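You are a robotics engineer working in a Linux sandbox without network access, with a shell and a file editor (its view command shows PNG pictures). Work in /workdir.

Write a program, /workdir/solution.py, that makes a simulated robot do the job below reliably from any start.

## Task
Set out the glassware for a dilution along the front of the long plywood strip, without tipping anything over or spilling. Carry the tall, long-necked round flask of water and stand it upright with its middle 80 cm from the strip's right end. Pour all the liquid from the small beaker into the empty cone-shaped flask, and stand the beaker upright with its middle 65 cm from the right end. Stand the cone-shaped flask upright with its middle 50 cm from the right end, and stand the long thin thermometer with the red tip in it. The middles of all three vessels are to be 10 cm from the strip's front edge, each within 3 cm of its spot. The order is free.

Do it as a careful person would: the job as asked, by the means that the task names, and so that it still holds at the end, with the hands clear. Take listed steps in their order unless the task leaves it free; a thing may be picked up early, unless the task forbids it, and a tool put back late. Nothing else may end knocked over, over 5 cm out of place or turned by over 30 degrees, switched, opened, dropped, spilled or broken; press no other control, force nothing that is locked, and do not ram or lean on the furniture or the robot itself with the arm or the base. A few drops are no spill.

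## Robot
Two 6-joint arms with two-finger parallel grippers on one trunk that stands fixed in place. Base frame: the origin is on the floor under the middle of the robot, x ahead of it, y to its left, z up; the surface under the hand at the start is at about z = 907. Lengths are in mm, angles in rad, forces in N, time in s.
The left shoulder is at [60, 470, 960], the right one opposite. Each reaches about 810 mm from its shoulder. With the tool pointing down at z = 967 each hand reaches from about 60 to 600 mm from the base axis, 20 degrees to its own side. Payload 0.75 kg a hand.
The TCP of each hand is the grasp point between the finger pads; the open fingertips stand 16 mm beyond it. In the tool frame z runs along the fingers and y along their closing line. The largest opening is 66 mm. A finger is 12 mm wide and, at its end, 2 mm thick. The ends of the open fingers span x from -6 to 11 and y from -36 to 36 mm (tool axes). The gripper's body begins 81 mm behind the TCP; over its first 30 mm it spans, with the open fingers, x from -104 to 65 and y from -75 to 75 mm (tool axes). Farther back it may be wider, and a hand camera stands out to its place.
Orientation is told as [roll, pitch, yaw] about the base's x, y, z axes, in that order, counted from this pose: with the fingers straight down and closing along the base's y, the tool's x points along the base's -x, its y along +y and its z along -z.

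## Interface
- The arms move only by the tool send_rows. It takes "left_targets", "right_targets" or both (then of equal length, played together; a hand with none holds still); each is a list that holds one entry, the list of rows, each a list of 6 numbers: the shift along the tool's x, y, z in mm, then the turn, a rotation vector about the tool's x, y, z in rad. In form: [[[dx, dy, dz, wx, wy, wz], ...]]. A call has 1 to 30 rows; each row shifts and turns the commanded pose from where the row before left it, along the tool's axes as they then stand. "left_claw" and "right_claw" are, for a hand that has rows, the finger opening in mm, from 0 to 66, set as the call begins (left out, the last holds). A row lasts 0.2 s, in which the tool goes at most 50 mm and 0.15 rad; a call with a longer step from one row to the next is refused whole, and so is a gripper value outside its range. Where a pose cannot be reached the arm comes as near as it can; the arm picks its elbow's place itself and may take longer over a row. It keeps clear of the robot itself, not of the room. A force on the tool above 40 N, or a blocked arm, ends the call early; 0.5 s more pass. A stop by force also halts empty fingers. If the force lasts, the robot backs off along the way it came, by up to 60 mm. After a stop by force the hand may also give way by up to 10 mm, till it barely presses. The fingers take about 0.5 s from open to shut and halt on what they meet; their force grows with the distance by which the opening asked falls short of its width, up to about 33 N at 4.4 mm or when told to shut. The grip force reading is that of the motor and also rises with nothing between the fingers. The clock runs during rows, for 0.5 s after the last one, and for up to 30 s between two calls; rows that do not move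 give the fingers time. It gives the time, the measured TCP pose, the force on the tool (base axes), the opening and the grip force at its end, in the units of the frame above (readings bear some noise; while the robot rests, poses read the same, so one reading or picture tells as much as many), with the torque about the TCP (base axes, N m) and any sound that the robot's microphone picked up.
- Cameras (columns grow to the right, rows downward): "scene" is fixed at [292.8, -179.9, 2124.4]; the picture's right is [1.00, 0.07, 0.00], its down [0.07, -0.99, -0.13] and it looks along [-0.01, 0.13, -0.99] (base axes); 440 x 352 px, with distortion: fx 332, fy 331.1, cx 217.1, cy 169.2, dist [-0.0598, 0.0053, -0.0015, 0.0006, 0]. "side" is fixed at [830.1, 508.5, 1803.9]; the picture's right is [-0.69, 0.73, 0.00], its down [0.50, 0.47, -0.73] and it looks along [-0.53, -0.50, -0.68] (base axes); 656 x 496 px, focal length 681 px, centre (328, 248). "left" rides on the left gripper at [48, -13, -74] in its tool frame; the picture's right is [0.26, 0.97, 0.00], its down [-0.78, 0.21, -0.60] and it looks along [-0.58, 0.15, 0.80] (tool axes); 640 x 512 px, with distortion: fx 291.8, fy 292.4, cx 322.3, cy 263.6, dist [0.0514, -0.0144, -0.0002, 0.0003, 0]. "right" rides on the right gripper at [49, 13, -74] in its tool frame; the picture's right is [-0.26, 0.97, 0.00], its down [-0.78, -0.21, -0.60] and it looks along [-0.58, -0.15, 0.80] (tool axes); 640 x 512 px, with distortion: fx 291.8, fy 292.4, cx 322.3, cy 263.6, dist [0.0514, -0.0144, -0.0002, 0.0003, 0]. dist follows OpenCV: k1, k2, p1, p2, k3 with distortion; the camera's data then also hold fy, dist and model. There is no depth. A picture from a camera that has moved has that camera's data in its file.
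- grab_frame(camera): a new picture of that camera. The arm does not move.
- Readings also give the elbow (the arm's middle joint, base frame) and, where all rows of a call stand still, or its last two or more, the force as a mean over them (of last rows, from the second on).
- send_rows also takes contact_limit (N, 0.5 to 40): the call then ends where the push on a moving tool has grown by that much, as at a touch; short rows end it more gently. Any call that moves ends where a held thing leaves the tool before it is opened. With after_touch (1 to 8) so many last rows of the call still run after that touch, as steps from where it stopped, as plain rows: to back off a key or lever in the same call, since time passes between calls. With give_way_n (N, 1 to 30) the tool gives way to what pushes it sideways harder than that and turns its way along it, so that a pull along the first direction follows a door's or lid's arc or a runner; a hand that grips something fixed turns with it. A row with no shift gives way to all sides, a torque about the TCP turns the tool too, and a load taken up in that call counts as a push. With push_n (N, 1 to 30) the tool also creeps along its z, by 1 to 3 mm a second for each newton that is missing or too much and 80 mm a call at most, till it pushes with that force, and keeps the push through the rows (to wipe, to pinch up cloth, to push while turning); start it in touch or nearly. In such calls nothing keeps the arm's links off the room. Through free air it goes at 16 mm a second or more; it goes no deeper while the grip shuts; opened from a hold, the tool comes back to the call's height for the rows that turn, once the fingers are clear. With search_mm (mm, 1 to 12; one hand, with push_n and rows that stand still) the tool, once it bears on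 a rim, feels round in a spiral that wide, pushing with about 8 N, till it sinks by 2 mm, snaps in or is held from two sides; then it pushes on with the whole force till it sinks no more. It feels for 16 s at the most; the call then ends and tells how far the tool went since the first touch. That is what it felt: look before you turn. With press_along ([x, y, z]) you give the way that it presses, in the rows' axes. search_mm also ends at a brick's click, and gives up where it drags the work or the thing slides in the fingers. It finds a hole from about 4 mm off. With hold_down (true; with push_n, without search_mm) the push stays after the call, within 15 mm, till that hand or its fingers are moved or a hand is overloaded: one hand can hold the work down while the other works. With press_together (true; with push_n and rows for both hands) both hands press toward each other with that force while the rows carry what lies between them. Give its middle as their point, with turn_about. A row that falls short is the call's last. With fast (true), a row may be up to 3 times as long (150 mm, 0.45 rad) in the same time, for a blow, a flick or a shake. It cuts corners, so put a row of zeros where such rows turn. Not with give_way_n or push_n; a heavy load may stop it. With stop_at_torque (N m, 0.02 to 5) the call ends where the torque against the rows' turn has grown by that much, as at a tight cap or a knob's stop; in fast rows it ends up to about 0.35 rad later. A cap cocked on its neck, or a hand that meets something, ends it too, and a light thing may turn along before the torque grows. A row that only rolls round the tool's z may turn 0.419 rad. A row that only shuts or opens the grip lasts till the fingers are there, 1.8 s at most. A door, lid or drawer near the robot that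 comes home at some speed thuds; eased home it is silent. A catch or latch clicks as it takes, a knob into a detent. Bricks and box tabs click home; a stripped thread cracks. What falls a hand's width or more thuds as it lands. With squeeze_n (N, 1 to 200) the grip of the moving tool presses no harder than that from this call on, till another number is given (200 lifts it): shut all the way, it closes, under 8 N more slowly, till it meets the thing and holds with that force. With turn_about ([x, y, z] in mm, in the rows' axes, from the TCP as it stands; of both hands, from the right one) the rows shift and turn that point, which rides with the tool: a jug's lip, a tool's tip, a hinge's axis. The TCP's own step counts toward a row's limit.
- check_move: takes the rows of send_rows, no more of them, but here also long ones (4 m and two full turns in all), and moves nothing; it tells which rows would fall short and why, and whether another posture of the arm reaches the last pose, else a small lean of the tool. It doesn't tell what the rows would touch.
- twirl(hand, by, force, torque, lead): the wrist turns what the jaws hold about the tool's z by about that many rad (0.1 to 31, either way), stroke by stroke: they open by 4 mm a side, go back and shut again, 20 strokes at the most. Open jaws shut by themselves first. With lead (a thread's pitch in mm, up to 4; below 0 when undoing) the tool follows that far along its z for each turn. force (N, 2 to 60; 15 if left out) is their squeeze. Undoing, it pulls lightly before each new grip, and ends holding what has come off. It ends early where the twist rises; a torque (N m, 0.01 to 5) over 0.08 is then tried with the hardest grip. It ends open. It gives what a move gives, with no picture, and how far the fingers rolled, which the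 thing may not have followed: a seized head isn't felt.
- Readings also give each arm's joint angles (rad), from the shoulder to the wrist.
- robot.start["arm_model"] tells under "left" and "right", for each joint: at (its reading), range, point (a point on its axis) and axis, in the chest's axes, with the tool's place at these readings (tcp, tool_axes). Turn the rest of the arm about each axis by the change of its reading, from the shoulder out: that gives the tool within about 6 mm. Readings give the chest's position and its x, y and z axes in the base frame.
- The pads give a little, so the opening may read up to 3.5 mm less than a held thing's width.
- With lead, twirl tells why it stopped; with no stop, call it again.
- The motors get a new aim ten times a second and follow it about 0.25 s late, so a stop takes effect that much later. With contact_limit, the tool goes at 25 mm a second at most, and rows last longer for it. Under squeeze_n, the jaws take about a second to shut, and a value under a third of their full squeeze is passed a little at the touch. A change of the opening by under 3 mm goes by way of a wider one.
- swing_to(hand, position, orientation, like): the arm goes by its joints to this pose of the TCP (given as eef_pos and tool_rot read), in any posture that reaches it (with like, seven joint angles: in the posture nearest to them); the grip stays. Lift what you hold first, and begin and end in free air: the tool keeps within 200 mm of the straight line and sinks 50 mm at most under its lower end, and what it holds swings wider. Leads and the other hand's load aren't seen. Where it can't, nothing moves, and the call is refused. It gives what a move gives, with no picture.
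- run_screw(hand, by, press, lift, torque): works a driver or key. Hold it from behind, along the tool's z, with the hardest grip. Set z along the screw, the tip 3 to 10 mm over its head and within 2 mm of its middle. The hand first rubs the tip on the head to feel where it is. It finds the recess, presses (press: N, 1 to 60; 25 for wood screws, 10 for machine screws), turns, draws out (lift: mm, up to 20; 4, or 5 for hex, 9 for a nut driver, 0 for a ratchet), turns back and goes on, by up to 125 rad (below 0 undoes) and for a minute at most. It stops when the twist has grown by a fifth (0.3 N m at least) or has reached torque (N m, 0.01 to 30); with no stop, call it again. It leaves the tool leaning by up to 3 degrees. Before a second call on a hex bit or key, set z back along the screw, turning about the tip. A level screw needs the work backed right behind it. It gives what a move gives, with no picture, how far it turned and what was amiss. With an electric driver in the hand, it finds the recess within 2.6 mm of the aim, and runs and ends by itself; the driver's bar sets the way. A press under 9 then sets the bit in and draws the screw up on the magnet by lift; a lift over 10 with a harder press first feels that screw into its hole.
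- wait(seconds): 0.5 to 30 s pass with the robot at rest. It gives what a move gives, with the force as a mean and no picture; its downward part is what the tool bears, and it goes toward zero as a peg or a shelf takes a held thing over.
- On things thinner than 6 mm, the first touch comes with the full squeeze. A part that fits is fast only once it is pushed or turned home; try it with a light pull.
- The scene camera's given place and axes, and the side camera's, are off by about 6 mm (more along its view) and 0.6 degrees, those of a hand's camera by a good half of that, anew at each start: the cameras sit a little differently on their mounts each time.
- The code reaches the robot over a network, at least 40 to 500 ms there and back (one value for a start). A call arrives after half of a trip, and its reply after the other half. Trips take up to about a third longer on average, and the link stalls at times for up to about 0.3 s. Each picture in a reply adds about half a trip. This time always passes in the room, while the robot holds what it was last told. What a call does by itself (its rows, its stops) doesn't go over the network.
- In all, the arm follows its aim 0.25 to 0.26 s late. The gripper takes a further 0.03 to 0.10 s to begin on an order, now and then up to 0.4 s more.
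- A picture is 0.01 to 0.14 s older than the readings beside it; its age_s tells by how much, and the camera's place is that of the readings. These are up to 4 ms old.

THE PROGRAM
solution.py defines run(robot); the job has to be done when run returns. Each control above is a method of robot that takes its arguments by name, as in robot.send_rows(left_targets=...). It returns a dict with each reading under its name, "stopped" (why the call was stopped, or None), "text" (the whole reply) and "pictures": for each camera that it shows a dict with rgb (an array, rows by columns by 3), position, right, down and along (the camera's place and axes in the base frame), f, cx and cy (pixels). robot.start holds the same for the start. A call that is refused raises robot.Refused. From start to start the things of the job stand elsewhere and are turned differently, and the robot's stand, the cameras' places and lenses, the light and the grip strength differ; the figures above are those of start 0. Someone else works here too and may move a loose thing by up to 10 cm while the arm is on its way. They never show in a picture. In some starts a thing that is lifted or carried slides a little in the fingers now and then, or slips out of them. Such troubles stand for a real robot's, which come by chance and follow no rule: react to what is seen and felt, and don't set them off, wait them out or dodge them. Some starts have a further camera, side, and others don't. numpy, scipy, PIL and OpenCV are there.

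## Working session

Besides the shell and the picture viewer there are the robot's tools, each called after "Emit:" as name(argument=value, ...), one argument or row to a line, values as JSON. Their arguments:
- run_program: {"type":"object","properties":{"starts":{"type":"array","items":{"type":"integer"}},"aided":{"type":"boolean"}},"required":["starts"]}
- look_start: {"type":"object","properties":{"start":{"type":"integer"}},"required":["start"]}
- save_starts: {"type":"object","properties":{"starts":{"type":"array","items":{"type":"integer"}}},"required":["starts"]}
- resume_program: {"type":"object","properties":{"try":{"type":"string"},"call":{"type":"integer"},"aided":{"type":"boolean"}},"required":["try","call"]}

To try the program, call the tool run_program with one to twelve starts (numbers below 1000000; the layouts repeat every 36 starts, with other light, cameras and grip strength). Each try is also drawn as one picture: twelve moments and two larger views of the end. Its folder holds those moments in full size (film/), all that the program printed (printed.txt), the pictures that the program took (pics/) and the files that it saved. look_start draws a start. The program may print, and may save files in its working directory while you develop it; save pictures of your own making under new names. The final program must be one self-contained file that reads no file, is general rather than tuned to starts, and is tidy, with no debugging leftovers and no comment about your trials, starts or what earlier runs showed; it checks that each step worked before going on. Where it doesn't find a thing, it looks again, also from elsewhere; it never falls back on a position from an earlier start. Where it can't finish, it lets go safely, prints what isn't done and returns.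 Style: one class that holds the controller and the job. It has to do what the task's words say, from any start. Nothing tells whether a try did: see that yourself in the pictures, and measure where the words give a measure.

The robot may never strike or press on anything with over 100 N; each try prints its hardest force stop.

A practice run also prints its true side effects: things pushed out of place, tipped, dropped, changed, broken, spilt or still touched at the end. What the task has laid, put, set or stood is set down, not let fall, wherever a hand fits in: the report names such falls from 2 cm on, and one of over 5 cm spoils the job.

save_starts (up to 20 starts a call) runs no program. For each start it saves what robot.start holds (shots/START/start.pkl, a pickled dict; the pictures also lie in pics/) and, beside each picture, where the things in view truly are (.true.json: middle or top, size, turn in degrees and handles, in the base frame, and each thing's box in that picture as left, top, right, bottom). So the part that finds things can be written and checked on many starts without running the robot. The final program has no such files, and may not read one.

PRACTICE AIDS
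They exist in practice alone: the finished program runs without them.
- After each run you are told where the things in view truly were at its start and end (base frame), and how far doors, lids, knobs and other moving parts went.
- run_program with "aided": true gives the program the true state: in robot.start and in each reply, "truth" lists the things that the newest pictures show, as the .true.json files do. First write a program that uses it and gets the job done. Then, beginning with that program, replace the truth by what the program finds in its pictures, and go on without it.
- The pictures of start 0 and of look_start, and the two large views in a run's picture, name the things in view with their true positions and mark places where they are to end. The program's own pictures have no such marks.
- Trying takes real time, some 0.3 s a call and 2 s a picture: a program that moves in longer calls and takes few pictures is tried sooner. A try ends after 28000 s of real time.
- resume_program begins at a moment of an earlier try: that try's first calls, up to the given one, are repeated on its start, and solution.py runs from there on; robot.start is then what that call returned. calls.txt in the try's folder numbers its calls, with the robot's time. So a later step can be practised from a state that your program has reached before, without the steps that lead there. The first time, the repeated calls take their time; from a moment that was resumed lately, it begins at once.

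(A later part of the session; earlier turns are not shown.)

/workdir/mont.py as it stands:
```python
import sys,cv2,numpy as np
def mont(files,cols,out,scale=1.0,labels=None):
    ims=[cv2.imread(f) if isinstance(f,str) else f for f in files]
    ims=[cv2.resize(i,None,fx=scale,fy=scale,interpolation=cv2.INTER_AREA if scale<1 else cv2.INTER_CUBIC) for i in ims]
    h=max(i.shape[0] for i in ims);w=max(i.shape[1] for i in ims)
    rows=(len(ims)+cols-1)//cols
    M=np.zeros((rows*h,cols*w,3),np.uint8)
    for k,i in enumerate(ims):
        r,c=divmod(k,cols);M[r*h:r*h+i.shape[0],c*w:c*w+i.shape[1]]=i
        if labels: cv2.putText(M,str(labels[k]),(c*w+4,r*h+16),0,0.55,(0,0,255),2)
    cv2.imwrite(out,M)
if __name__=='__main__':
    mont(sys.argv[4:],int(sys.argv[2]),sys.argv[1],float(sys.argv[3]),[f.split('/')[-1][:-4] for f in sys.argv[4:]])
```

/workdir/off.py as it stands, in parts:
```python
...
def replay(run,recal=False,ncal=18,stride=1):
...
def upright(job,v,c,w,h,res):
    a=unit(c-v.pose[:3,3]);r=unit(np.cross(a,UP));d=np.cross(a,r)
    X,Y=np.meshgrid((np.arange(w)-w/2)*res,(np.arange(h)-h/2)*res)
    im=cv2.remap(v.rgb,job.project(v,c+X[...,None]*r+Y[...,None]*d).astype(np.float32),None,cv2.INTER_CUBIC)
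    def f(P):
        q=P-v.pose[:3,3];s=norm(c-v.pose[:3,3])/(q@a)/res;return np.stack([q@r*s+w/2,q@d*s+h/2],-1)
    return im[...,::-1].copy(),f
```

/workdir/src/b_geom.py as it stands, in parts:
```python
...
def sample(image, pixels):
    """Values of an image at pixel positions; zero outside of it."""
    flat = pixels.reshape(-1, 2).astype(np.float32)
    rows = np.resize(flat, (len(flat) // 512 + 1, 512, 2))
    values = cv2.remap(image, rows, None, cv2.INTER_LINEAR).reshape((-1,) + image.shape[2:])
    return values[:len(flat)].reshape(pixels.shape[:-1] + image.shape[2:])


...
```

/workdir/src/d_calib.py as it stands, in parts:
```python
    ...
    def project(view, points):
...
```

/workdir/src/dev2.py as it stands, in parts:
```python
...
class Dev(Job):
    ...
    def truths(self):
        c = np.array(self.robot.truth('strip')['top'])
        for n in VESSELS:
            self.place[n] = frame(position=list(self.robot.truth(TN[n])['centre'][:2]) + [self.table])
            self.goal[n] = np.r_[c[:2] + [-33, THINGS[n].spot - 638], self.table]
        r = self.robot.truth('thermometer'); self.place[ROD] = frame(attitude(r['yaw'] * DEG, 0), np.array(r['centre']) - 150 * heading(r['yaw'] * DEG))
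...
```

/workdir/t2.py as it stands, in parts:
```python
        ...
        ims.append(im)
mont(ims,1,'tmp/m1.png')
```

```bash
cd /workdir && sed -e "s/'name': //; s/'centre'/c/; s/'foot_top_z'/z/; s/np.float64//g" runs/007_start0/notes.txt | tail -n +17 | cut -c1-190 | head -120
```

```text
  drive 30 right 56.9 [-0.4  0.3  0.9] [  6.   1.  -5. -15.   5.  11.] [ 3. -4. -7. -8.  2.  8.] [1.1, 1.2, 8.6] 65.9
TRUTH 31 {'conical flask', c: [371.0, -74.0, 979.0], 'yaw': 88.0, 'tilt': 0, z: [907.0, 1052.0]}
  drive 32 right 59.6 [ 1.9 -0.7  0.7] [-4.  1. -2. -2. -2. -8.] [ 1. -3. -8. -9.  1.  3.] [0.2, 2.2, 8.4] 65.9
  drive 33 right 61.1 [-0.3  0.2 -0.5] [ 3.  1.  0. -9.  0. 11.] [  3.  -3.  -8. -15.   2.   9.] [4.8, 3.5, 3.8] 65.9
TRUTH 34 {'conical flask', c: [371.0, -74.0, 979.0], 'yaw': 88.0, 'tilt': 0, z: [907.0, 1052.0]}
  drive 35 right 64.4 [ 0.9 -2.  -1.1] [-3.  1. -2. -5. 10.  1.] [  1.  -2.  -9. -18.   8.  10.] [-10.3, -11.3, -3.6] 65.9
  drive 36 right 65.9 [0.7 0.7 1.3] [ 0.  1. -4. -2. -1.  4.] [  1.  -2. -11. -19.   7.  12.] [1.8, 1.4, 0.9] 65.9
  drive 37 right 67.4 [-0.5  1.1  0.4] [  0.   1.  -2.  11.  -1. -13.] [  1.  -1. -12. -12.   7.   4.] [7.3, 9.7, 1.2] 65.9
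TRUTH 38 {'conical flask', c: [371.0, -74.0, 979.0], 'yaw': 88.0, 'tilt': 0, z: [907.0, 1052.0]}
width 34.4 22.7
TRUTH 40 {'conical flask', c: [371.0, -74.0, 980.0], 'yaw': 88.0, 'tilt': 0, z: [907.0, 1052.0]}
  drive 41 right 73.6 [ 1.3  0.2 -2.2] [  2.   5.   2. -20.  -6.  13.] [  1.   3.   1. -12.  -4.   8.] [1.0, -1.2, -11.4] 34.4
TRUTH 42 {'conical flask', c: [373.0, -75.0, 995.0], 'yaw': 88.0, 'tilt': 1, z: [922.0, 1068.0]}
  drive 43 right 75.9 [0.9 1.2 1.2] [ 2.  3. -7. -9.  1.  3.] [  2.   5.  -3. -17.  -3.   9.] [11.1, 14.0, 2.3] 34.4
TRUTH 44 {'conical flask', c: [340.0, -72.0, 999.0], 'yaw': 88.0, 'tilt': 1, z: [926.0, 1072.0]}
  drive 45 right 78.4 [ 0.3 -0.2  4.1] [-0. -6. -5. -1.  5.  6.] [  2.   1.  -6. -18.   0.  13.] [-0.1, 2.1, 4.1] 34.4
  drive 46 right 80.1 [0.8 0.1 2. ] [-1. -2. -3. -4.  0. -2.] [  2.   0.  -8. -20.   0.  12.] [2.3, 1.9, 7.3] 34.4
TRUTH 47 {'conical flask', c: [340.0, -73.0, 980.0], 'yaw': 88.0, 'tilt': 1, z: [907.0, 1053.0]}
TRUTH 49 {'conical flask', c: [341.0, -73.0, 979.0], 'yaw': 88.0, 'tilt': 0, z: [907.0, 1052.0]}
  drive 50 right 86.0 [-1.4  1.2 -0.8] [ 5.  1.  1. -3. -2.  0.] [  5.   1.  -7. -22.  -1.  12.] [7.5, 10.3, 0.3] 65.9
TRUTH 51 {'conical flask', c: [341.0, -73.0, 979.0], 'yaw': 88.0, 'tilt': 0, z: [907.0, 1052.0]}
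  drive 52 right 88.7 [-1.4 -0.1  0.4] [-1. -2. -1. 10.  4. -8.] [  4.   0.  -8. -16.   2.   7.] [-6.7, -10.2, -10.1] 65.9
TRUTH 53 {'conical flask', c: [341.0, -73.0, 979.0], 'yaw': 88.0, 'tilt': 0, z: [907.0, 1052.0]}
  drive 54 right 93.2 [-1.3  2.9  1.2] [ 0. -5.  0. 16.  0. -3.] [ 4. -3. -8. -6.  2.  6.] [0.1, 0.3, -10.2] 65.9
  drive 55 left 98.7 [-0.1  1.4  2.5] [  1.  -1. -10.  10.  12.  -2.] [-1. -6. -6.  6.  0. -0.] [1.1, 0.8, 6.7] 65.7
TRUTH 56 {'small beaker', c: [478.0, 29.0, 944.0], 'yaw': -59.0, 'tilt': 0, z: [907.0, 980.0]}
  drive 57 left 102.5 [ 0.7 -0.   1.7] [ 0. -2. -1. -4. -3.  9.] [-1. -7. -6.  4. -2.  5.] [0.9, 0.8, 4.3] 65.7
TRUTH 58 {'small beaker', c: [478.0, 29.0, 944.0], 'yaw': -59.0, 'tilt': 0, z: [907.0, 980.0]}
  drive 59 left 105.9 [0.1 1.8 1.1] [ 1. -6.  6.  5. -3. -6.] [ -0. -11.  -3.   7.  -3.   1.] [-13.5, 11.1, 2.2] 65.7
  drive 60 left 107.4 [0.9 0.6 0.6] [ 1. -1.  2. -8. -3. 11.] [  1. -11.  -2.   2.  -5.   8.] [-11.5, 9.2, 3.6] 65.7
TRUTH 61 {'small beaker', c: [478.0, 29.0, 944.0], 'yaw': -59.0, 'tilt': 0, z: [907.0, 980.0]}
width 49.1 22.3
TRUTH 63 {'small beaker', c: [479.0, 28.0, 944.0], 'yaw': -59.0, 'tilt': 0, z: [907.0, 980.0]}
  drive 64 left 113.2 [ 1.4  0.8 -4.8] [  0.   9.  -5.  29.  -1. -20.] [  0.   5.  -3.  17.  -1. -12.] [-0.9, -0.1, -9.6] 49.1
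  drive 65 left 114.9 [ 0.2 -1.5 -1.3] [-2.  6. -5.  3. -0.  6.] [-1.  9. -6. 19. -1. -9.] [15.2, -11.6, -4.8] 49.1
TRUTH 66 {'small beaker', c: [480.0, 28.0, 959.0], 'yaw': -59.0, 'tilt': 0, z: [922.0, 996.0]}
  drive 67 right 119.2 [-0.1  0.7  1.1] [  8.   1.  -3. -13.  -0.  15.] [  9.  -2. -10. -14.   2.  14.] [6.4, 7.1, 9.4] 65.9
  drive 68 left 121.9 [-0.3  1.1 -2. ] [ 1. -1.  8. -6. -3.  3.] [-0.  8. -1. 15. -2. -7.] [-0.9, 0.5, -12.0] 49.1
TRUTH 70 {'small beaker', c: [396.0, -24.0, 1037.0], 'yaw': -71.0, 'tilt': 0, z: [1000.0, 1073.0]}
  drive 71 left 127.8 [-1.2  1.6  5.7] [  1. -12.   1.  -7.   3.   6.] [ 0.  1. -1. 11. -1. -3.] [-8.4, 21.7, -8.5] 49.1
TRUTH 73 {'small beaker', c: [382.0, -35.0, 1074.0], 'yaw': -65.0, 'tilt': 46, z: [1023.0, 1126.0]}
TRUTH 73 {'conical flask', c: [341.0, -73.0, 979.0], 'yaw': 88.0, 'tilt': 0, z: [907.0, 1052.0]}
  drive 74 left 133.5 [-1.1  0.9  2.5] [-1. -6.  2. -1.  3.  1.] [-1. -3.  0. 11.  1. -3.] [-7.1, 22.7, -8.1] 49.1
TRUTH 76 {'small beaker', c: [379.0, -39.0, 1077.0], 'yaw': -60.0, 'tilt': 61, z: [1028.0, 1127.0]}
TRUTH 76 {'conical flask', c: [341.0, -73.0, 979.0], 'yaw': 88.0, 'tilt': 0, z: [907.0, 1052.0]}
  drive 77 left 139.0 [-0.8  0.3  2.6] [-1. -4. -2. -4.  2.  4.] [-1. -6. -1.  9.  2. -0.] [-6.4, 24.3, -8.0] 49.1
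TRUTH 79 {'small beaker', c: [378.0, -40.0, 1082.0], 'yaw': -57.0, 'tilt': 73, z: [1036.0, 1129.0]}
TRUTH 79 {'conical flask', c: [341.0, -73.0, 979.0], 'yaw': 88.0, 'tilt': 0, z: [907.0, 1052.0]}
  drive 80 left 144.5 [-0.2 -0.3 -0.2] [-1.  1.  2.  6. -1. -0.] [-2. -5.  1. 12.  2. -0.] [-4.3, 22.8, -6.1] 48.9
TRUTH 82 {'small beaker', c: [375.0, -43.0, 1087.0], 'yaw': -51.0, 'tilt': 85, z: [1047.0, 1128.0]}
TRUTH 82 {'conical flask', c: [341.0, -73.0, 979.0], 'yaw': 88.0, 'tilt': 0, z: [907.0, 1052.0]}
  drive 83 left 149.2 [ 0.1 -0.4  0.4] [ 0.  2. -6. -2.  2.  1.] [-2. -4. -3. 11.  3.  0.] [-4.7, 25.1, -5.7] 48.9
TRUTH 85 {'small beaker', c: [371.0, -47.0, 1094.0], 'yaw': -46.0, 'tilt': 96, z: [1053.0, 1135.0]}
TRUTH 85 {'conical flask', c: [341.0, -73.0, 979.0], 'yaw': 88.0, 'tilt': 0, z: [907.0, 1052.0]}
  drive 86 left 154.1 [1.4 0.4 2.5] [ 2.  0. -6.  3.  1.  2.] [-1. -4. -6. 13.  3.  2.] [-0.7, 11.9, 0.6] 48.9
TRUTH 88 {'small beaker', c: [361.0, -56.0, 1105.0], 'yaw': -37.0, 'tilt': 115, z: [1055.0, 1154.0]}
TRUTH 88 {'conical flask', c: [341.0, -73.0, 979.0], 'yaw': 88.0, 'tilt': 0, z: [907.0, 1052.0]}
TRUTH 91 {'small beaker', c: [361.0, -56.0, 1104.0], 'yaw': -37.0, 'tilt': 115, z: [1054.0, 1153.0]}
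  drive 93 left 170.0 [ 0.9 -1.1  2.4] [-1.  1. -6.  1. -3. -2.] [ -1.  -3. -10.  13.   2.   1.] [0.8, -3.4, 6.0] 48.9
TRUTH 95 {'small beaker', c: [397.0, -25.0, 1040.0], 'yaw': -75.0, 'tilt': 0, z: [1003.0, 1077.0]}
TRUTH 95 {'conical flask', c: [341.0, -73.0, 979.0], 'yaw': 88.0, 'tilt': 0, z: [907.0, 1052.0]}
  drive 96 right 174.4 [-0.2 -0.5 -1.3] [-14.   0.   4.  17.   0. -16.] [ 1. -2. -7. -4.  2.  5.] [-9.8, 1.6, -15.9] 65.9
  drive 97 left 177.6 [ 1.8  0.1 -4.2] [ 0. 10. -2.  0. -7. -6.] [ -1.   3. -11.  13.  -2.  -3.] [11.7, -13.0, -4.2] 48.9
TRUTH 98 {'small beaker', c: [341.0, 80.0, 953.0], 'yaw': -76.0, 'tilt': 2, z: [916.0, 991.0]}
  drive 99 left 180.1 [1.5 1.5 2.5] [ 2. -8.  2.  1. -6. -5.] [  0.  -2. -10.  14.  -6.  -6.] [4.2, -1.1, 5.8] 48.9
  drive 100 left 181.8 [0.9 0.4 5.6] [  2. -12.   2. -13.   0.   8.] [ 2. -9. -8.  6. -6. -1.] [0.9, -0.2, 8.7] 48.9
TRUTH 101 {'small beaker', c: [340.0, 79.0, 944.0], 'yaw': -76.0, 'tilt': 2, z: [907.0, 982.0]}
TRUTH 103 {'small beaker', c: [340.0, 78.0, 944.0], 'yaw': -76.0, 'tilt': 0, z: [907.0, 980.0]}
  drive 104 left 188.4 [-1.3 -1.4 -4.9] [-6. 11.  1.  1. -3. -2.] [-2. -3. -8.  7. -8. -3.] [11.2, -12.2, -3.6] 65.9
TRUTH 105 {'small beaker', c: [340.0, 78.0, 944.0], 'yaw': -76.0, 'tilt': 0, z: [907.0, 980.0]}
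  drive 106 left 192.1 [-1.8 -1.2 -4.3] [-7.  2.  8.  4. -2. -6.] [-6. -1. -4.  9. -9. -6.] [0.0, -1.1, -9.8] 65.9
TRUTH 107 {'small beaker', c: [340.0, 78.0, 944.0], 'yaw': -76.0, 'tilt': 0, z: [907.0, 980.0]}
  drive 108 left 196.8 [-1.8 -1.8 -0.5] [  0.  -5.   6. -10.   1.   5.] [-6. -4.  0.  3. -8. -3.] [1.7, -1.5, -11.4] 65.9
  drive 109 left 199.4 [ 0.2 -0.1  2.1] [-13.   4. -10.  20.   9. -10.] [-13.  -2.  -6.  15.  -3.  -9.] [8.9, -2.1, 10.2] 65.9
TRUTH 110 {'measuring flask', c: [354.0, 334.0, 1012.0], 'yaw': -52.0, 'tilt': 0, z: [907.0, 1117.0]}
  drive 111 left 201.8 [ 0.2 -0.2  0.5] [-2.  0. -1.  3. -1. -3.] [-15.  -1.  -7.  17.  -4. -11.] [7.1, -6.5, 10.0] 65.9
TRUTH 112 {'measuring flask', c: [354.0, 334.0, 1012.0], 'yaw': -52.0, 'tilt': 0, z: [907.0, 1117.0]}
  drive 113 left 205.1 [ 0.8  1.9 -0.9] [10.  0.  3. -9. -2. 13.] [-9. -1. -5. 11. -5. -3.] [-1.9, -1.4, 7.3] 65.9
  drive 114 left 206.6 [ 0.1  0.6 -1.9] [ 1.  2.  3.  2. -0. -4.] [-8.  0. -4. 13. -5. -5.] [-5.7, 6.3, -9.7] 65.9
  drive 115 left 208.2 [-0.8  0.2  0.1] [ -6.  -2.  -0.  14.   5. -16.] [-12.  -1.  -4.  21.  -3. -15.] [3.4, 1.2, -10.0] 65.9
TRUTH 116 {'measuring flask', c: [354.0, 334.0, 1012.0], 'yaw': -52.0, 'tilt': 0, z: [907.0, 1117.0]}
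width 21.0 22.8
TRUTH 118 {'measuring flask', c: [354.0, 335.0, 1012.0], 'yaw': -52.0, 'tilt': 0, z: [907.0, 1117.0]}
  drive 119 left 214.9 [-0.4 -1.4 -2.8] [-7.  2.  7.  5. -6. -0.] [-4.  1.  4.  3. -4. -0.] [2.8, -1.6, -15.0] 21.0
  drive 120 left 216.3 [ 0.4 -0.4 -0.7] [ -7.   2.   1.  14.  -2. -10.] [-8.  3.  4. 12. -5. -6.] [2.8, -3.3, -12.9] 21.0
TRUTH 121 {'measuring flask', c: [355.0, 335.0, 1030.0], 'yaw': -52.0, 'tilt': 1, z: [925.0, 1136.0]}
  drive 122 left 219.5 [1.5 0.1 1.1] [ -2.   5.  -9.  13.   8. -14.] [ -9.   6.  -1.  19.  -0. -15.] [-7.4, 9.5, -12.8] 21.0
TRUTH 123 {'measuring flask', c: [340.0, 229.0, 1032.0], 'yaw': -64.0, 'tilt': 0, z: [927.0, 1138.0]}
  drive 124 left 222.0 [ 0.3 -0.6  2.6] [-2.  1. -9.  3.  8.  0.] [-11.   7.  -6.  21.   5. -15.] [2.9, -5.6, 5.6] 21.0
  drive 125 left 223.7 [1.6 0.5 1.6] [ 5. -1. -1. -1. -6. -8.] [ -8.   6.  -7.  21.   1. -20.] [-0.1, 1.0, 4.6] 21.0
TRUTH 126 {'measuring flask', c: [339.0, 228.0, 1012.0], 'yaw': -64.0, 'tilt': 0, z: [907.0, 1117.0]}
TRUTH 128 {'measuring flask', c: [339.0, 228.0, 1012.0], 'yaw': -64.0, 'tilt': 0, z: [907.0, 1117.0]}
  drive 129 left 230.2 [-2.3 -1.1  0.2] [-10.  -7.   8.   5.  -8.   1.] [-14.   1.  -2.  24.  -4. -19.] [3.9, -1.5, -10.5] 66.4
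TRUTH 130 {'measuring flask', c: [339.0, 228.0, 1012.0], 'yaw': -64.0, 'tilt': 0, z: [907.0, 1117.0]}
  drive 131 left 232.6 [-1.  -0.7 -0.2] [-0. -2.  3. -6. -3. 14.] [-14.  -0.  -0.  20.  -6. -11.] [-7.3, 4.3, -11.5] 66.4
TRUTH 132 {'measuring flask', c: [339.0, 228.0, 1012.0], 'yaw': -64.0, 'tilt': 0, z: [907.0, 1117.0]}
  drive 133 left 236.2 [-2.6 -2.1  1.2] [  7.  -9.   4. -21.   0.   5.] [-10.  -6.   2.   8.  -6.  -8.] [-10.1, -2.1, -18.1] 66.4
  drive 134 right 240.1 [-0.8 -0.9  1. ] [-2. -3.  1.  3.  2. -5.] [-1. -4. -6. -3.  3.  2.] [-16.0, -8.1, -13.7] 65.9
TRUTH 135 {'lab thermometer', c: [395.0, -349.0, 912.0], 'yaw': 87.0, 'tilt': 0, z: [907.0, 918.0]}
  drive 136 right 243.9 [0.3 1.2 2.7] [ 6. -1. -7. -6.  5.  2.] [  3.  -5. -11.  -6.   6.   3.] [2.9, 1.0, 6.8] 65.9
  drive 137 right 245.4 [ 0.3 -0.7 -0.7] [-1.  1.  2. -1. -2.  2.] [  2.  -5. -10.  -7.   5.   4.] [3.6, 3.2, 6.9] 65.9
TRUTH 138 {'lab thermometer', c: [395.0, -349.0, 912.0], 'yaw': 87.0, 'tilt': 0, z: [907.0, 918.0]}
  drive 139 right 249.1 [0.5 0.  1.5] [-2. -2. -3.  3.  2. -5.] [  1.  -6. -11.  -5.   6.   1.] [4.4, 1.2, 7.9] 65.9
  drive 140 right 250.6 [ 0.1 -0.2 -0.5] [-2.  1.  0.  3. -1. -1.] [ -0.  -6. -11.  -4.   6.   1.] [3.1, 0.2, 7.4] 65.9
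  drive 141 right 252.1 [-0.4 -0.  -0.7] [ 0. -1.  4.  1. -4. -1.] [-0. -6. -9. -3.  3.  0.] [3.9, 0.7, 7.4] 65.9
  drive 142 right 253.6 [-0.4 -0.   1.3] [ 0. -4.  0.  1.  2.  0.] [-0. -9. -8. -3.  4.  1.] [-0.5, -1.7, 8.8] 65.9
  drive 143 right 255.1 [-0.8 -0.2  2.8] [ 0. -7. -1.  1.  7. -1.] [  0. -12.  -9.  -3.   8.   0.] [8.1, 3.5, 19.3] 65.9
TRUTH 144 {'lab thermometer', c: [395.0, -349.0, 912.0], 'yaw': 87.0, 'tilt': 0, z: [907.0, 918.0]}
width 10.1 20.0
TRUTH 146 {'lab thermometer', c: [392.0, -349.0, 913.0], 'yaw': 88.0, 'tilt': 0, z: [907.0, 918.0]}
  drive 147 right 262.9 [ 0.8 -0.5  2.2] [ 2. -5. -1. -9.  0.  7.] [ 1. -3. -1. -5.  0.  4.] [-0.2, -1.0, -9.6] 9.9
TRUTH 148 {'lab thermometer', c: [393.0, -349.0, 933.0], 'yaw': 88.0, 'tilt': 0, z: [927.0, 939.0]}
  drive 150 right 272.9 [-2.2 -0.2  4.4] [  2.   3. -22.   4.   0.  -2.] [  3.  -1. -14.  -3.   0.   3.] [10.1, 3.1, 8.4] 9.9
  drive 151 left 277.3 [ 2.9 -0.8  0.2] [ -0.   7.  -7.  33.   2. -26.] [-10.  -1.  -2.  28.  -5. -23.] [6.9, -13.2, 6.7] 66.4
TRUTH 153 {'lab thermometer', c: [339.0, -73.0, 1248.0], 'yaw': -128.0, 'tilt': 90, z: [1098.0, 1398.0]}
  drive 154 right 280.5 [ 1.8  1.1 -1.7] [-0.  7. -7. -2. -1.  3.] [  3.   3. -18.  -4.  -1.   5.] [24.6, 14.1, 11.5] 9.9
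  drive 155 right 282.0 [ 0.9 -0.4 -0.7] [-2. -2.  5. -2. -1.  1.] [  1.   2. -15.  -5.  -1.   5.] [24.5, 13.2, 10.4] 9.9
TRUTH 157 {'lab thermometer', c: [340.0, -75.0, 1215.0], 'yaw': -41.0, 'tilt': 90, z: [1065.0, 1365.0]}
  drive 158 right 286.1 [-1.1  0.2 -1.2] [ 2. -3. 10.  1. -0. -5.] [ 2.  1. -9. -5. -2.  2.] [19.2, 10.0, 4.3] 9.9
TRUTH 160 {'lab thermometer', c: [338.0, -74.0, 1165.0], 'yaw': -72.0, 'tilt': 90, z: [1015.0, 1315.0]}
```

View /workdir/runs/007_start0/film.png

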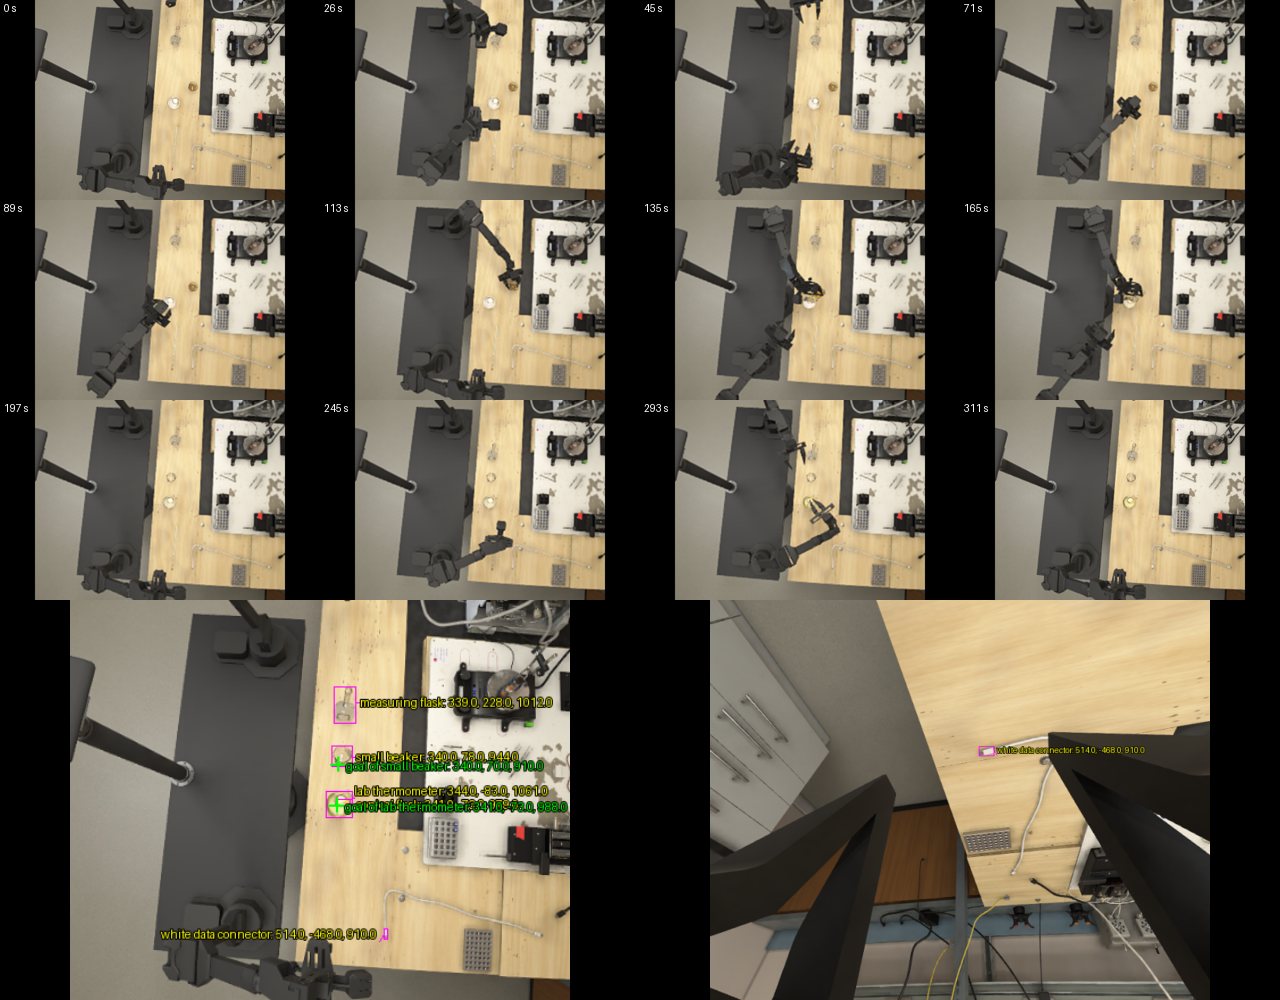

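```bash
cd /workdir
sed -e "s/'name': //; s/'centre'/c/; s/'foot_top_z'/z/; s/np.float64//g" runs/007_start0/notes.txt | tail -n 11 | cut -c1-190
cat > t5.py <<'E'
from off import *
job,V,L=replay('runs/007_start0');ims=[];lab=[]
for v in V:
    if 69<=v.call<=95 and v.camera=='right':
        im,f=upright(job,v,np.array([355,-55,1040.]),420,480,0.6);ims.append(im);lab.append(str(v.call))
mont(ims,3,'tmp/m1.png',1,lab)
ims=[];lab=[]
for v in V:
    if 56<=v.call<=107 and v.camera=='left':
        ims.append(v.rgb[::-1,::-1,::-1].copy());lab.append(str(v.call))
mont(ims[:16],4,'tmp/m2.png',0.6,lab)
E
python3 t5.py
```

```text
TRUTH 160 {'lab thermometer', c: [338.0, -74.0, 1165.0], 'yaw': -72.0, 'tilt': 90, z: [1015.0, 1315.0]}
  drive 161 right 290.8 [-0.6 -1.6  5.3] [ -3. -13.   2.  -0.  -2.  -2.] [ 1. -7. -8. -5. -3.  1.] [-1.8, 0.2, 3.3] 9.9
  drive 162 right 292.6 [-0.  -0.6  1.8] [-1. -1. -4. -0.  3.  5.] [  0.  -8. -11.  -5.  -1.   4.] [-7.7, -5.4, 0.0] 9.9
TRUTH 164 {'lab thermometer', c: [340.0, -75.0, 1061.0], 'yaw': -89.0, 'tilt': 90, z: [911.0, 1211.0]}
TRUTH 166 {'lab thermometer', c: [344.0, -83.0, 1061.0], 'yaw': -63.0, 'tilt': 94, z: [911.0, 1211.0]}
TRUTH 169 {'lab thermometer', c: [344.0, -83.0, 1061.0], 'yaw': -63.0, 'tilt': 94, z: [911.0, 1211.0]}
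  drive 170 right 302.3 [ 0.3 -0.4  2. ] [-2. -3.  1.  5. -1.  7.] [ -1. -10. -10.  -2.  -2.   8.] [-21.3, -6.1, -3.4] 65.9
TRUTH 172 {'lab thermometer', c: [344.0, -83.0, 1061.0], 'yaw': -63.0, 'tilt': 94, z: [911.0, 1211.0]}
  drive 173 left 309.6 [-0.7 -4.   0.8] [  3.  -2.  -1. -26.   1.  23.] [ -8.  -2.  -3.  12.  -4. -10.] [-8.3, -1.8, -15.3] 66.4
  drive 173 right 309.6 [-0.   0.6 -1.6] [ 0.  5.  0.  3.  7. -7.] [ -1.  -7. -10.   0.   3.   4.] [11.3, 0.2, 14.3] 65.9
TRUTH 175 {'lab thermometer', c: [344.0, -83.0, 1061.0], 'yaw': -63.0, 'tilt': 94, z: [911.0, 1211.0]}
```

View /workdir/tmp/m1.png

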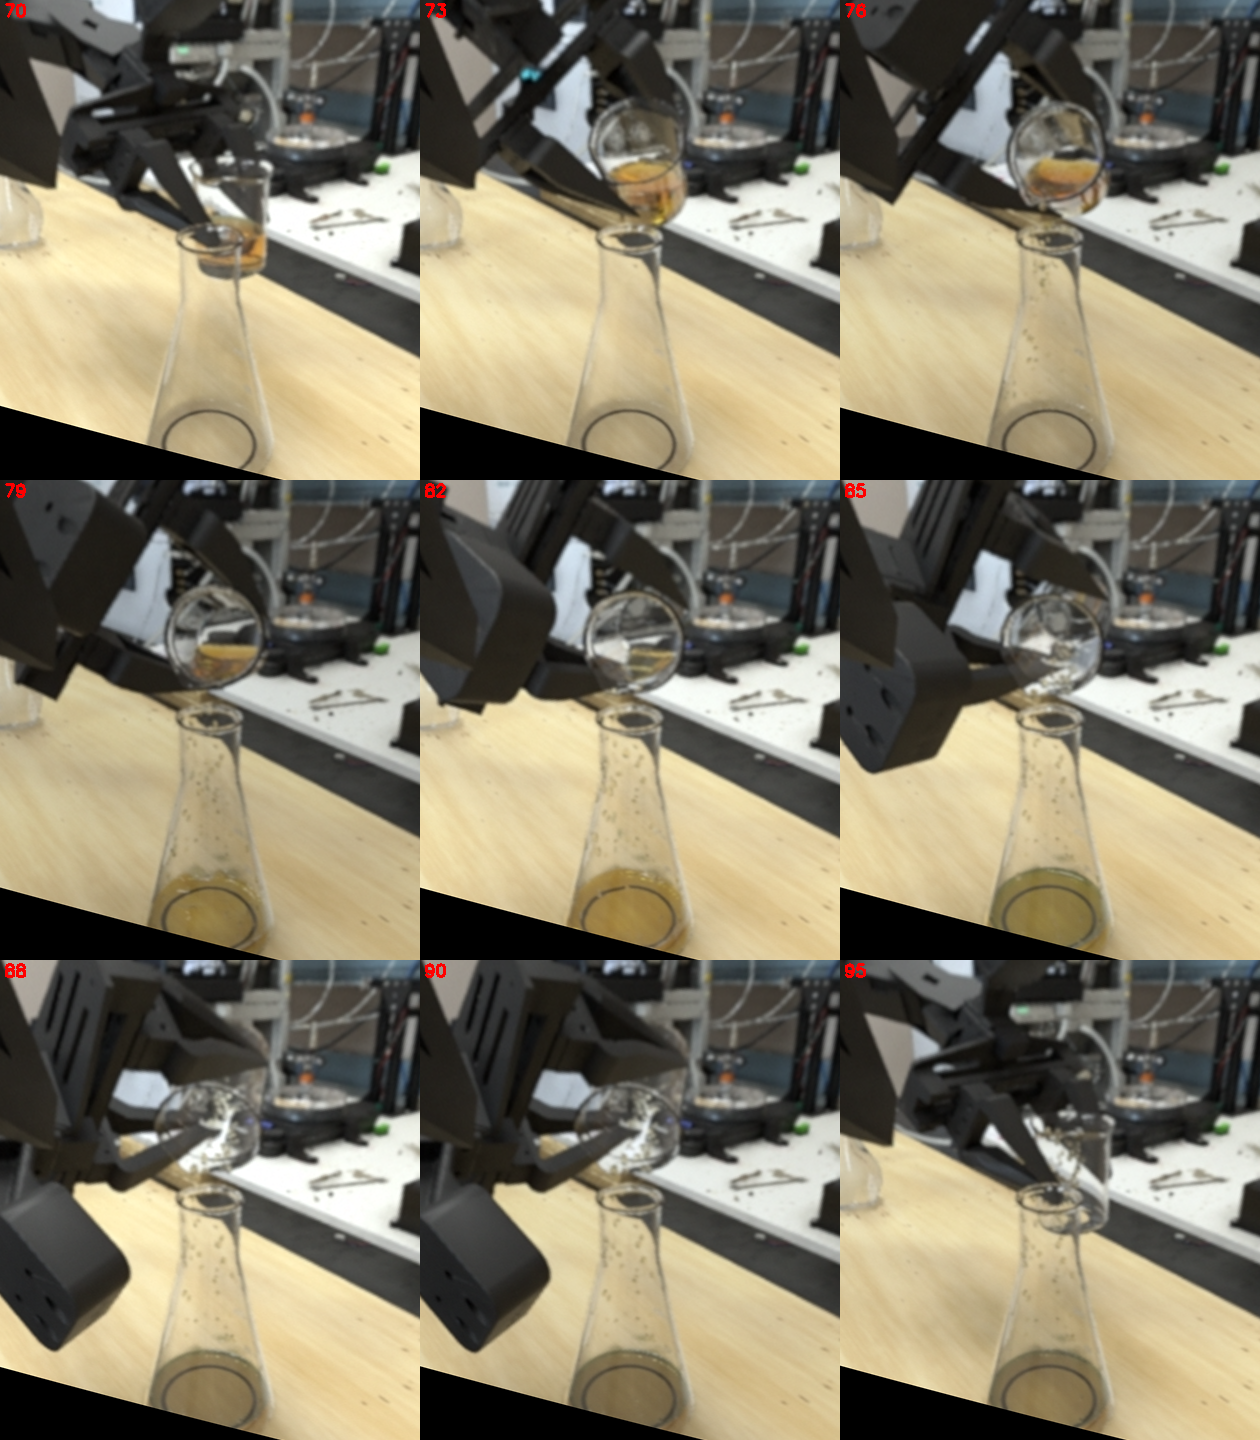

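View /workdir/tmp/m2.png

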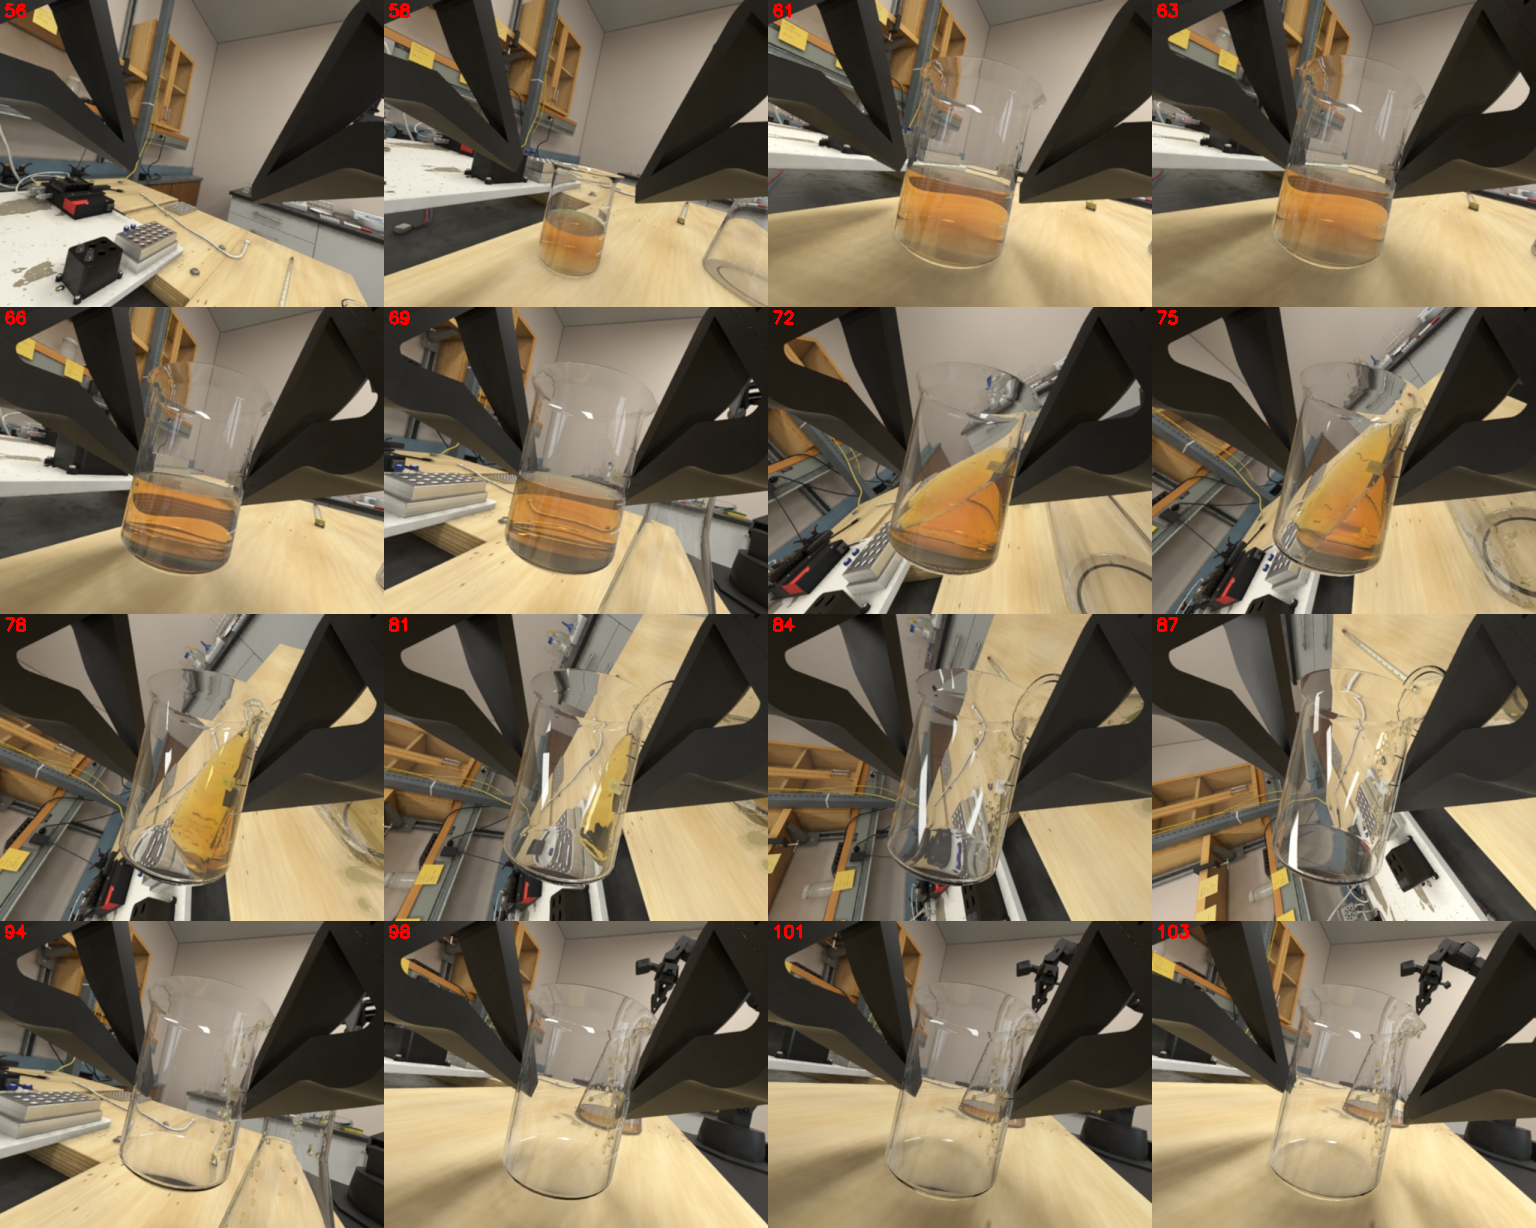

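```bash
cd /workdir && cat > t5.py <<'E'
from off import *
job,V,L=replay('runs/007_start0');ims=[];lab=[]
for v in V:
    if v.call in (31,34,38,42,110,112,116,121,135,138,144,148,152,153,163,164):
        ims.append(v.rgb[::-1,::-1,::-1].copy());lab.append(str(v.call))
mont(ims,4,'tmp/m2.png',0.65,lab)
E
python3 t5.py
```

```text
(no output)
```

View /workdir/tmp/m2.png

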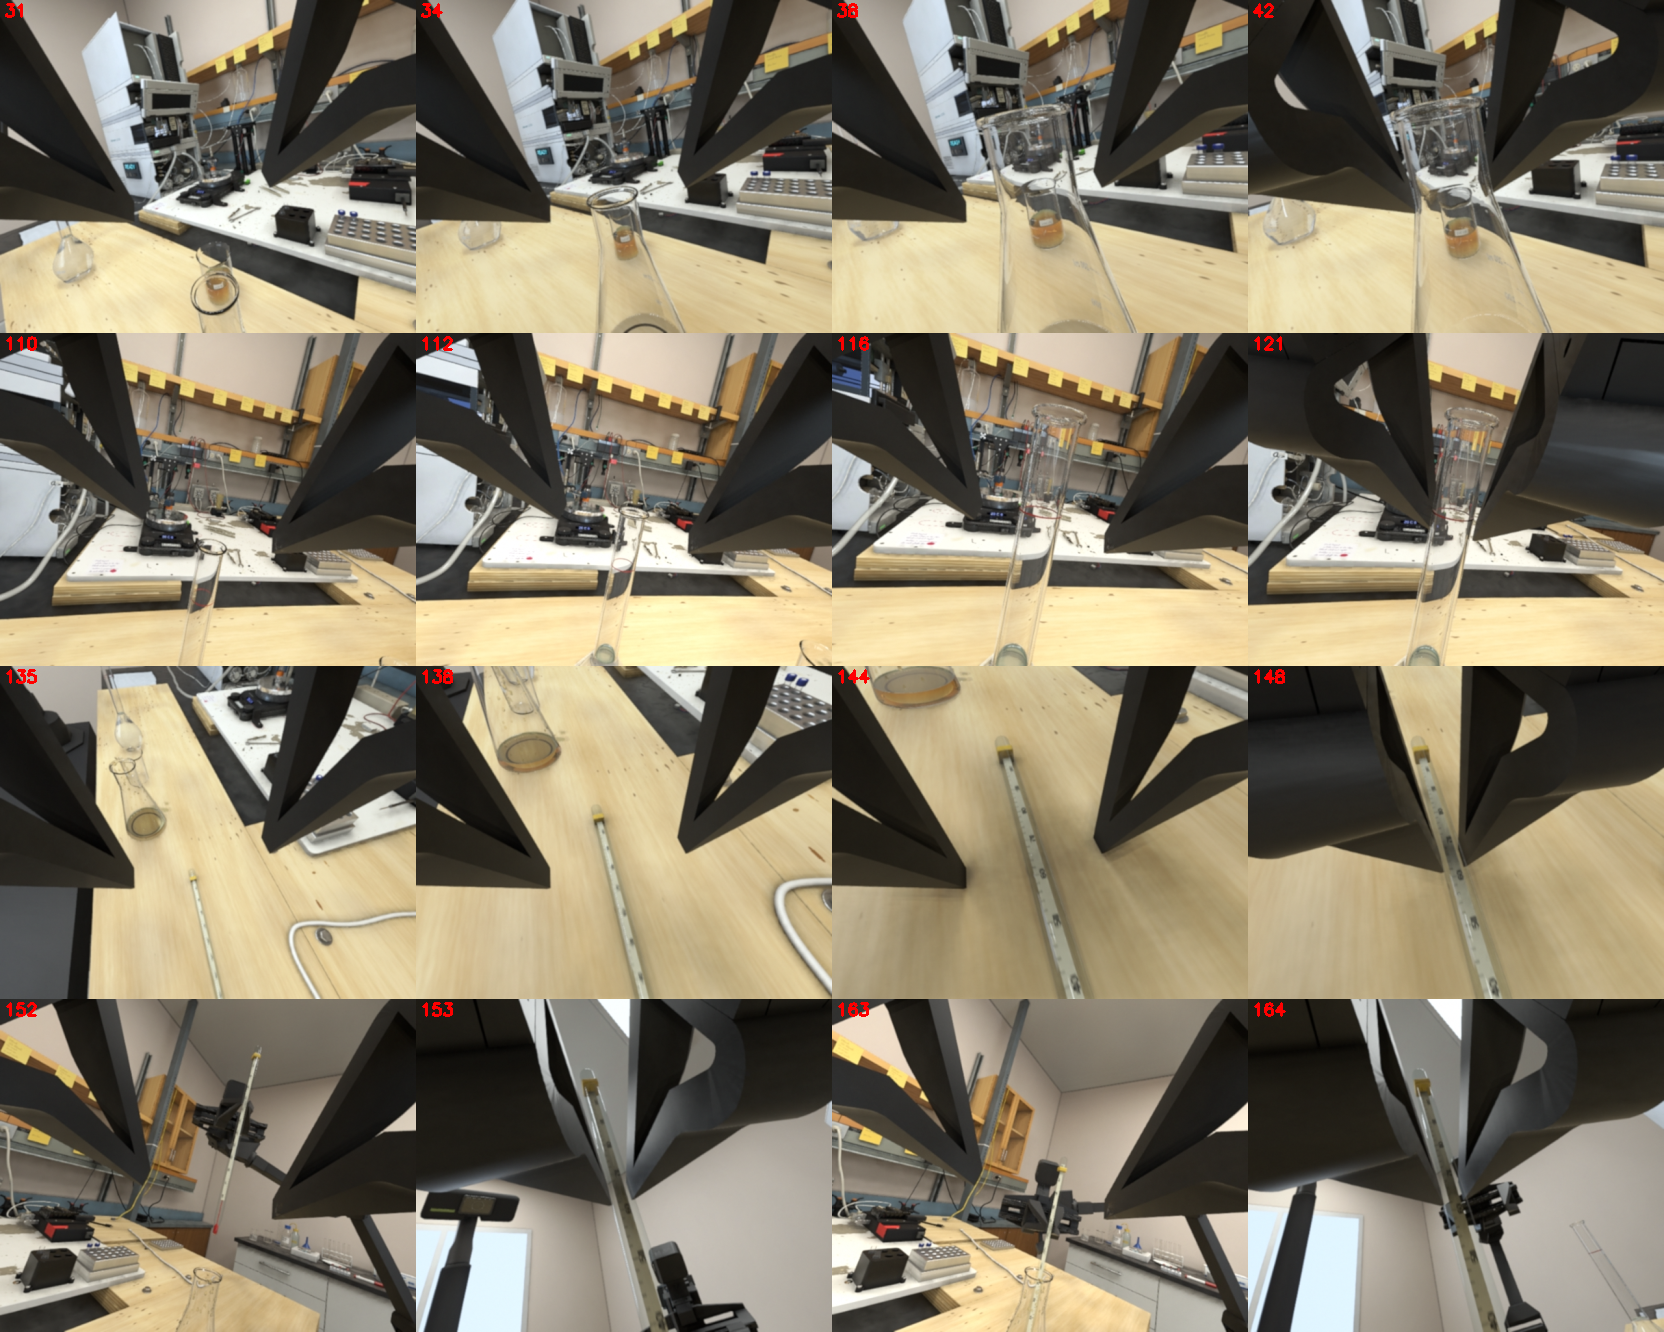

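```bash
cd /workdir && cat > t5.py <<'E'
from off import *
job,V,L=replay('runs/007_start0');ims=[];lab=[]
X,Y=np.meshgrid(np.arange(470,260,-.5),np.arange(60,-150,-.5),indexing='ij');P=np.dstack([X,Y,X*0+907])
for v in V:
    if v.call in (19,20,72,75,78,81,91,135,138,174,95,76):
        ims.append(sample(v.rgb,job.project(v,P))[...,::-1].copy());lab.append(str(v.call))
mont(ims,4,'tmp/m2.png',0.9,lab)
print(L[77]['text'])
E
python3 t5.py
```

```text
t: 139.0
left_eef_pos: [371.8, -48.5, 1082.4]
left_tool_rot: [0.99, 0.042, -1.93]
left_ft_force: [-6.4, 24.3, -8.0]
left_moment: [-0.34, 0.11, -0.34]
left_grip_width: 49.1
left_gripper_force: 21.4
left_joint angles: [1.251, 0.469, 0.0, 1.129, -0.894, 1.021, -0.422]
left_elbow: [119.7, 292.4, 1201.8]
right_eef_pos: [228.6, -227.9, 1152.8]
right_tool_rot: [0.154, -0.88, 0.789]
right_ft_force: [3.2, 3.3, 2.3]
right_moment: [-0.14, 0.0, 0.0]
right_grip_width: 65.9
right_gripper_force: 0.1
right_joint angles: [0.935, -0.728, 0.0, 2.114, 0.052, 0.869, 0.059]
right_elbow: [-32.2, -594.6, 1223.0]
left joints allow a turn about the tool's z of: [2.618, -3.491]
chest position: [-0.0, -0.1, 960.1]
chest axes: [[1.0, 0.0, 0.0], [0.0, 1.0, 0.0], [0.0, 0.0, 1.0]]
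```

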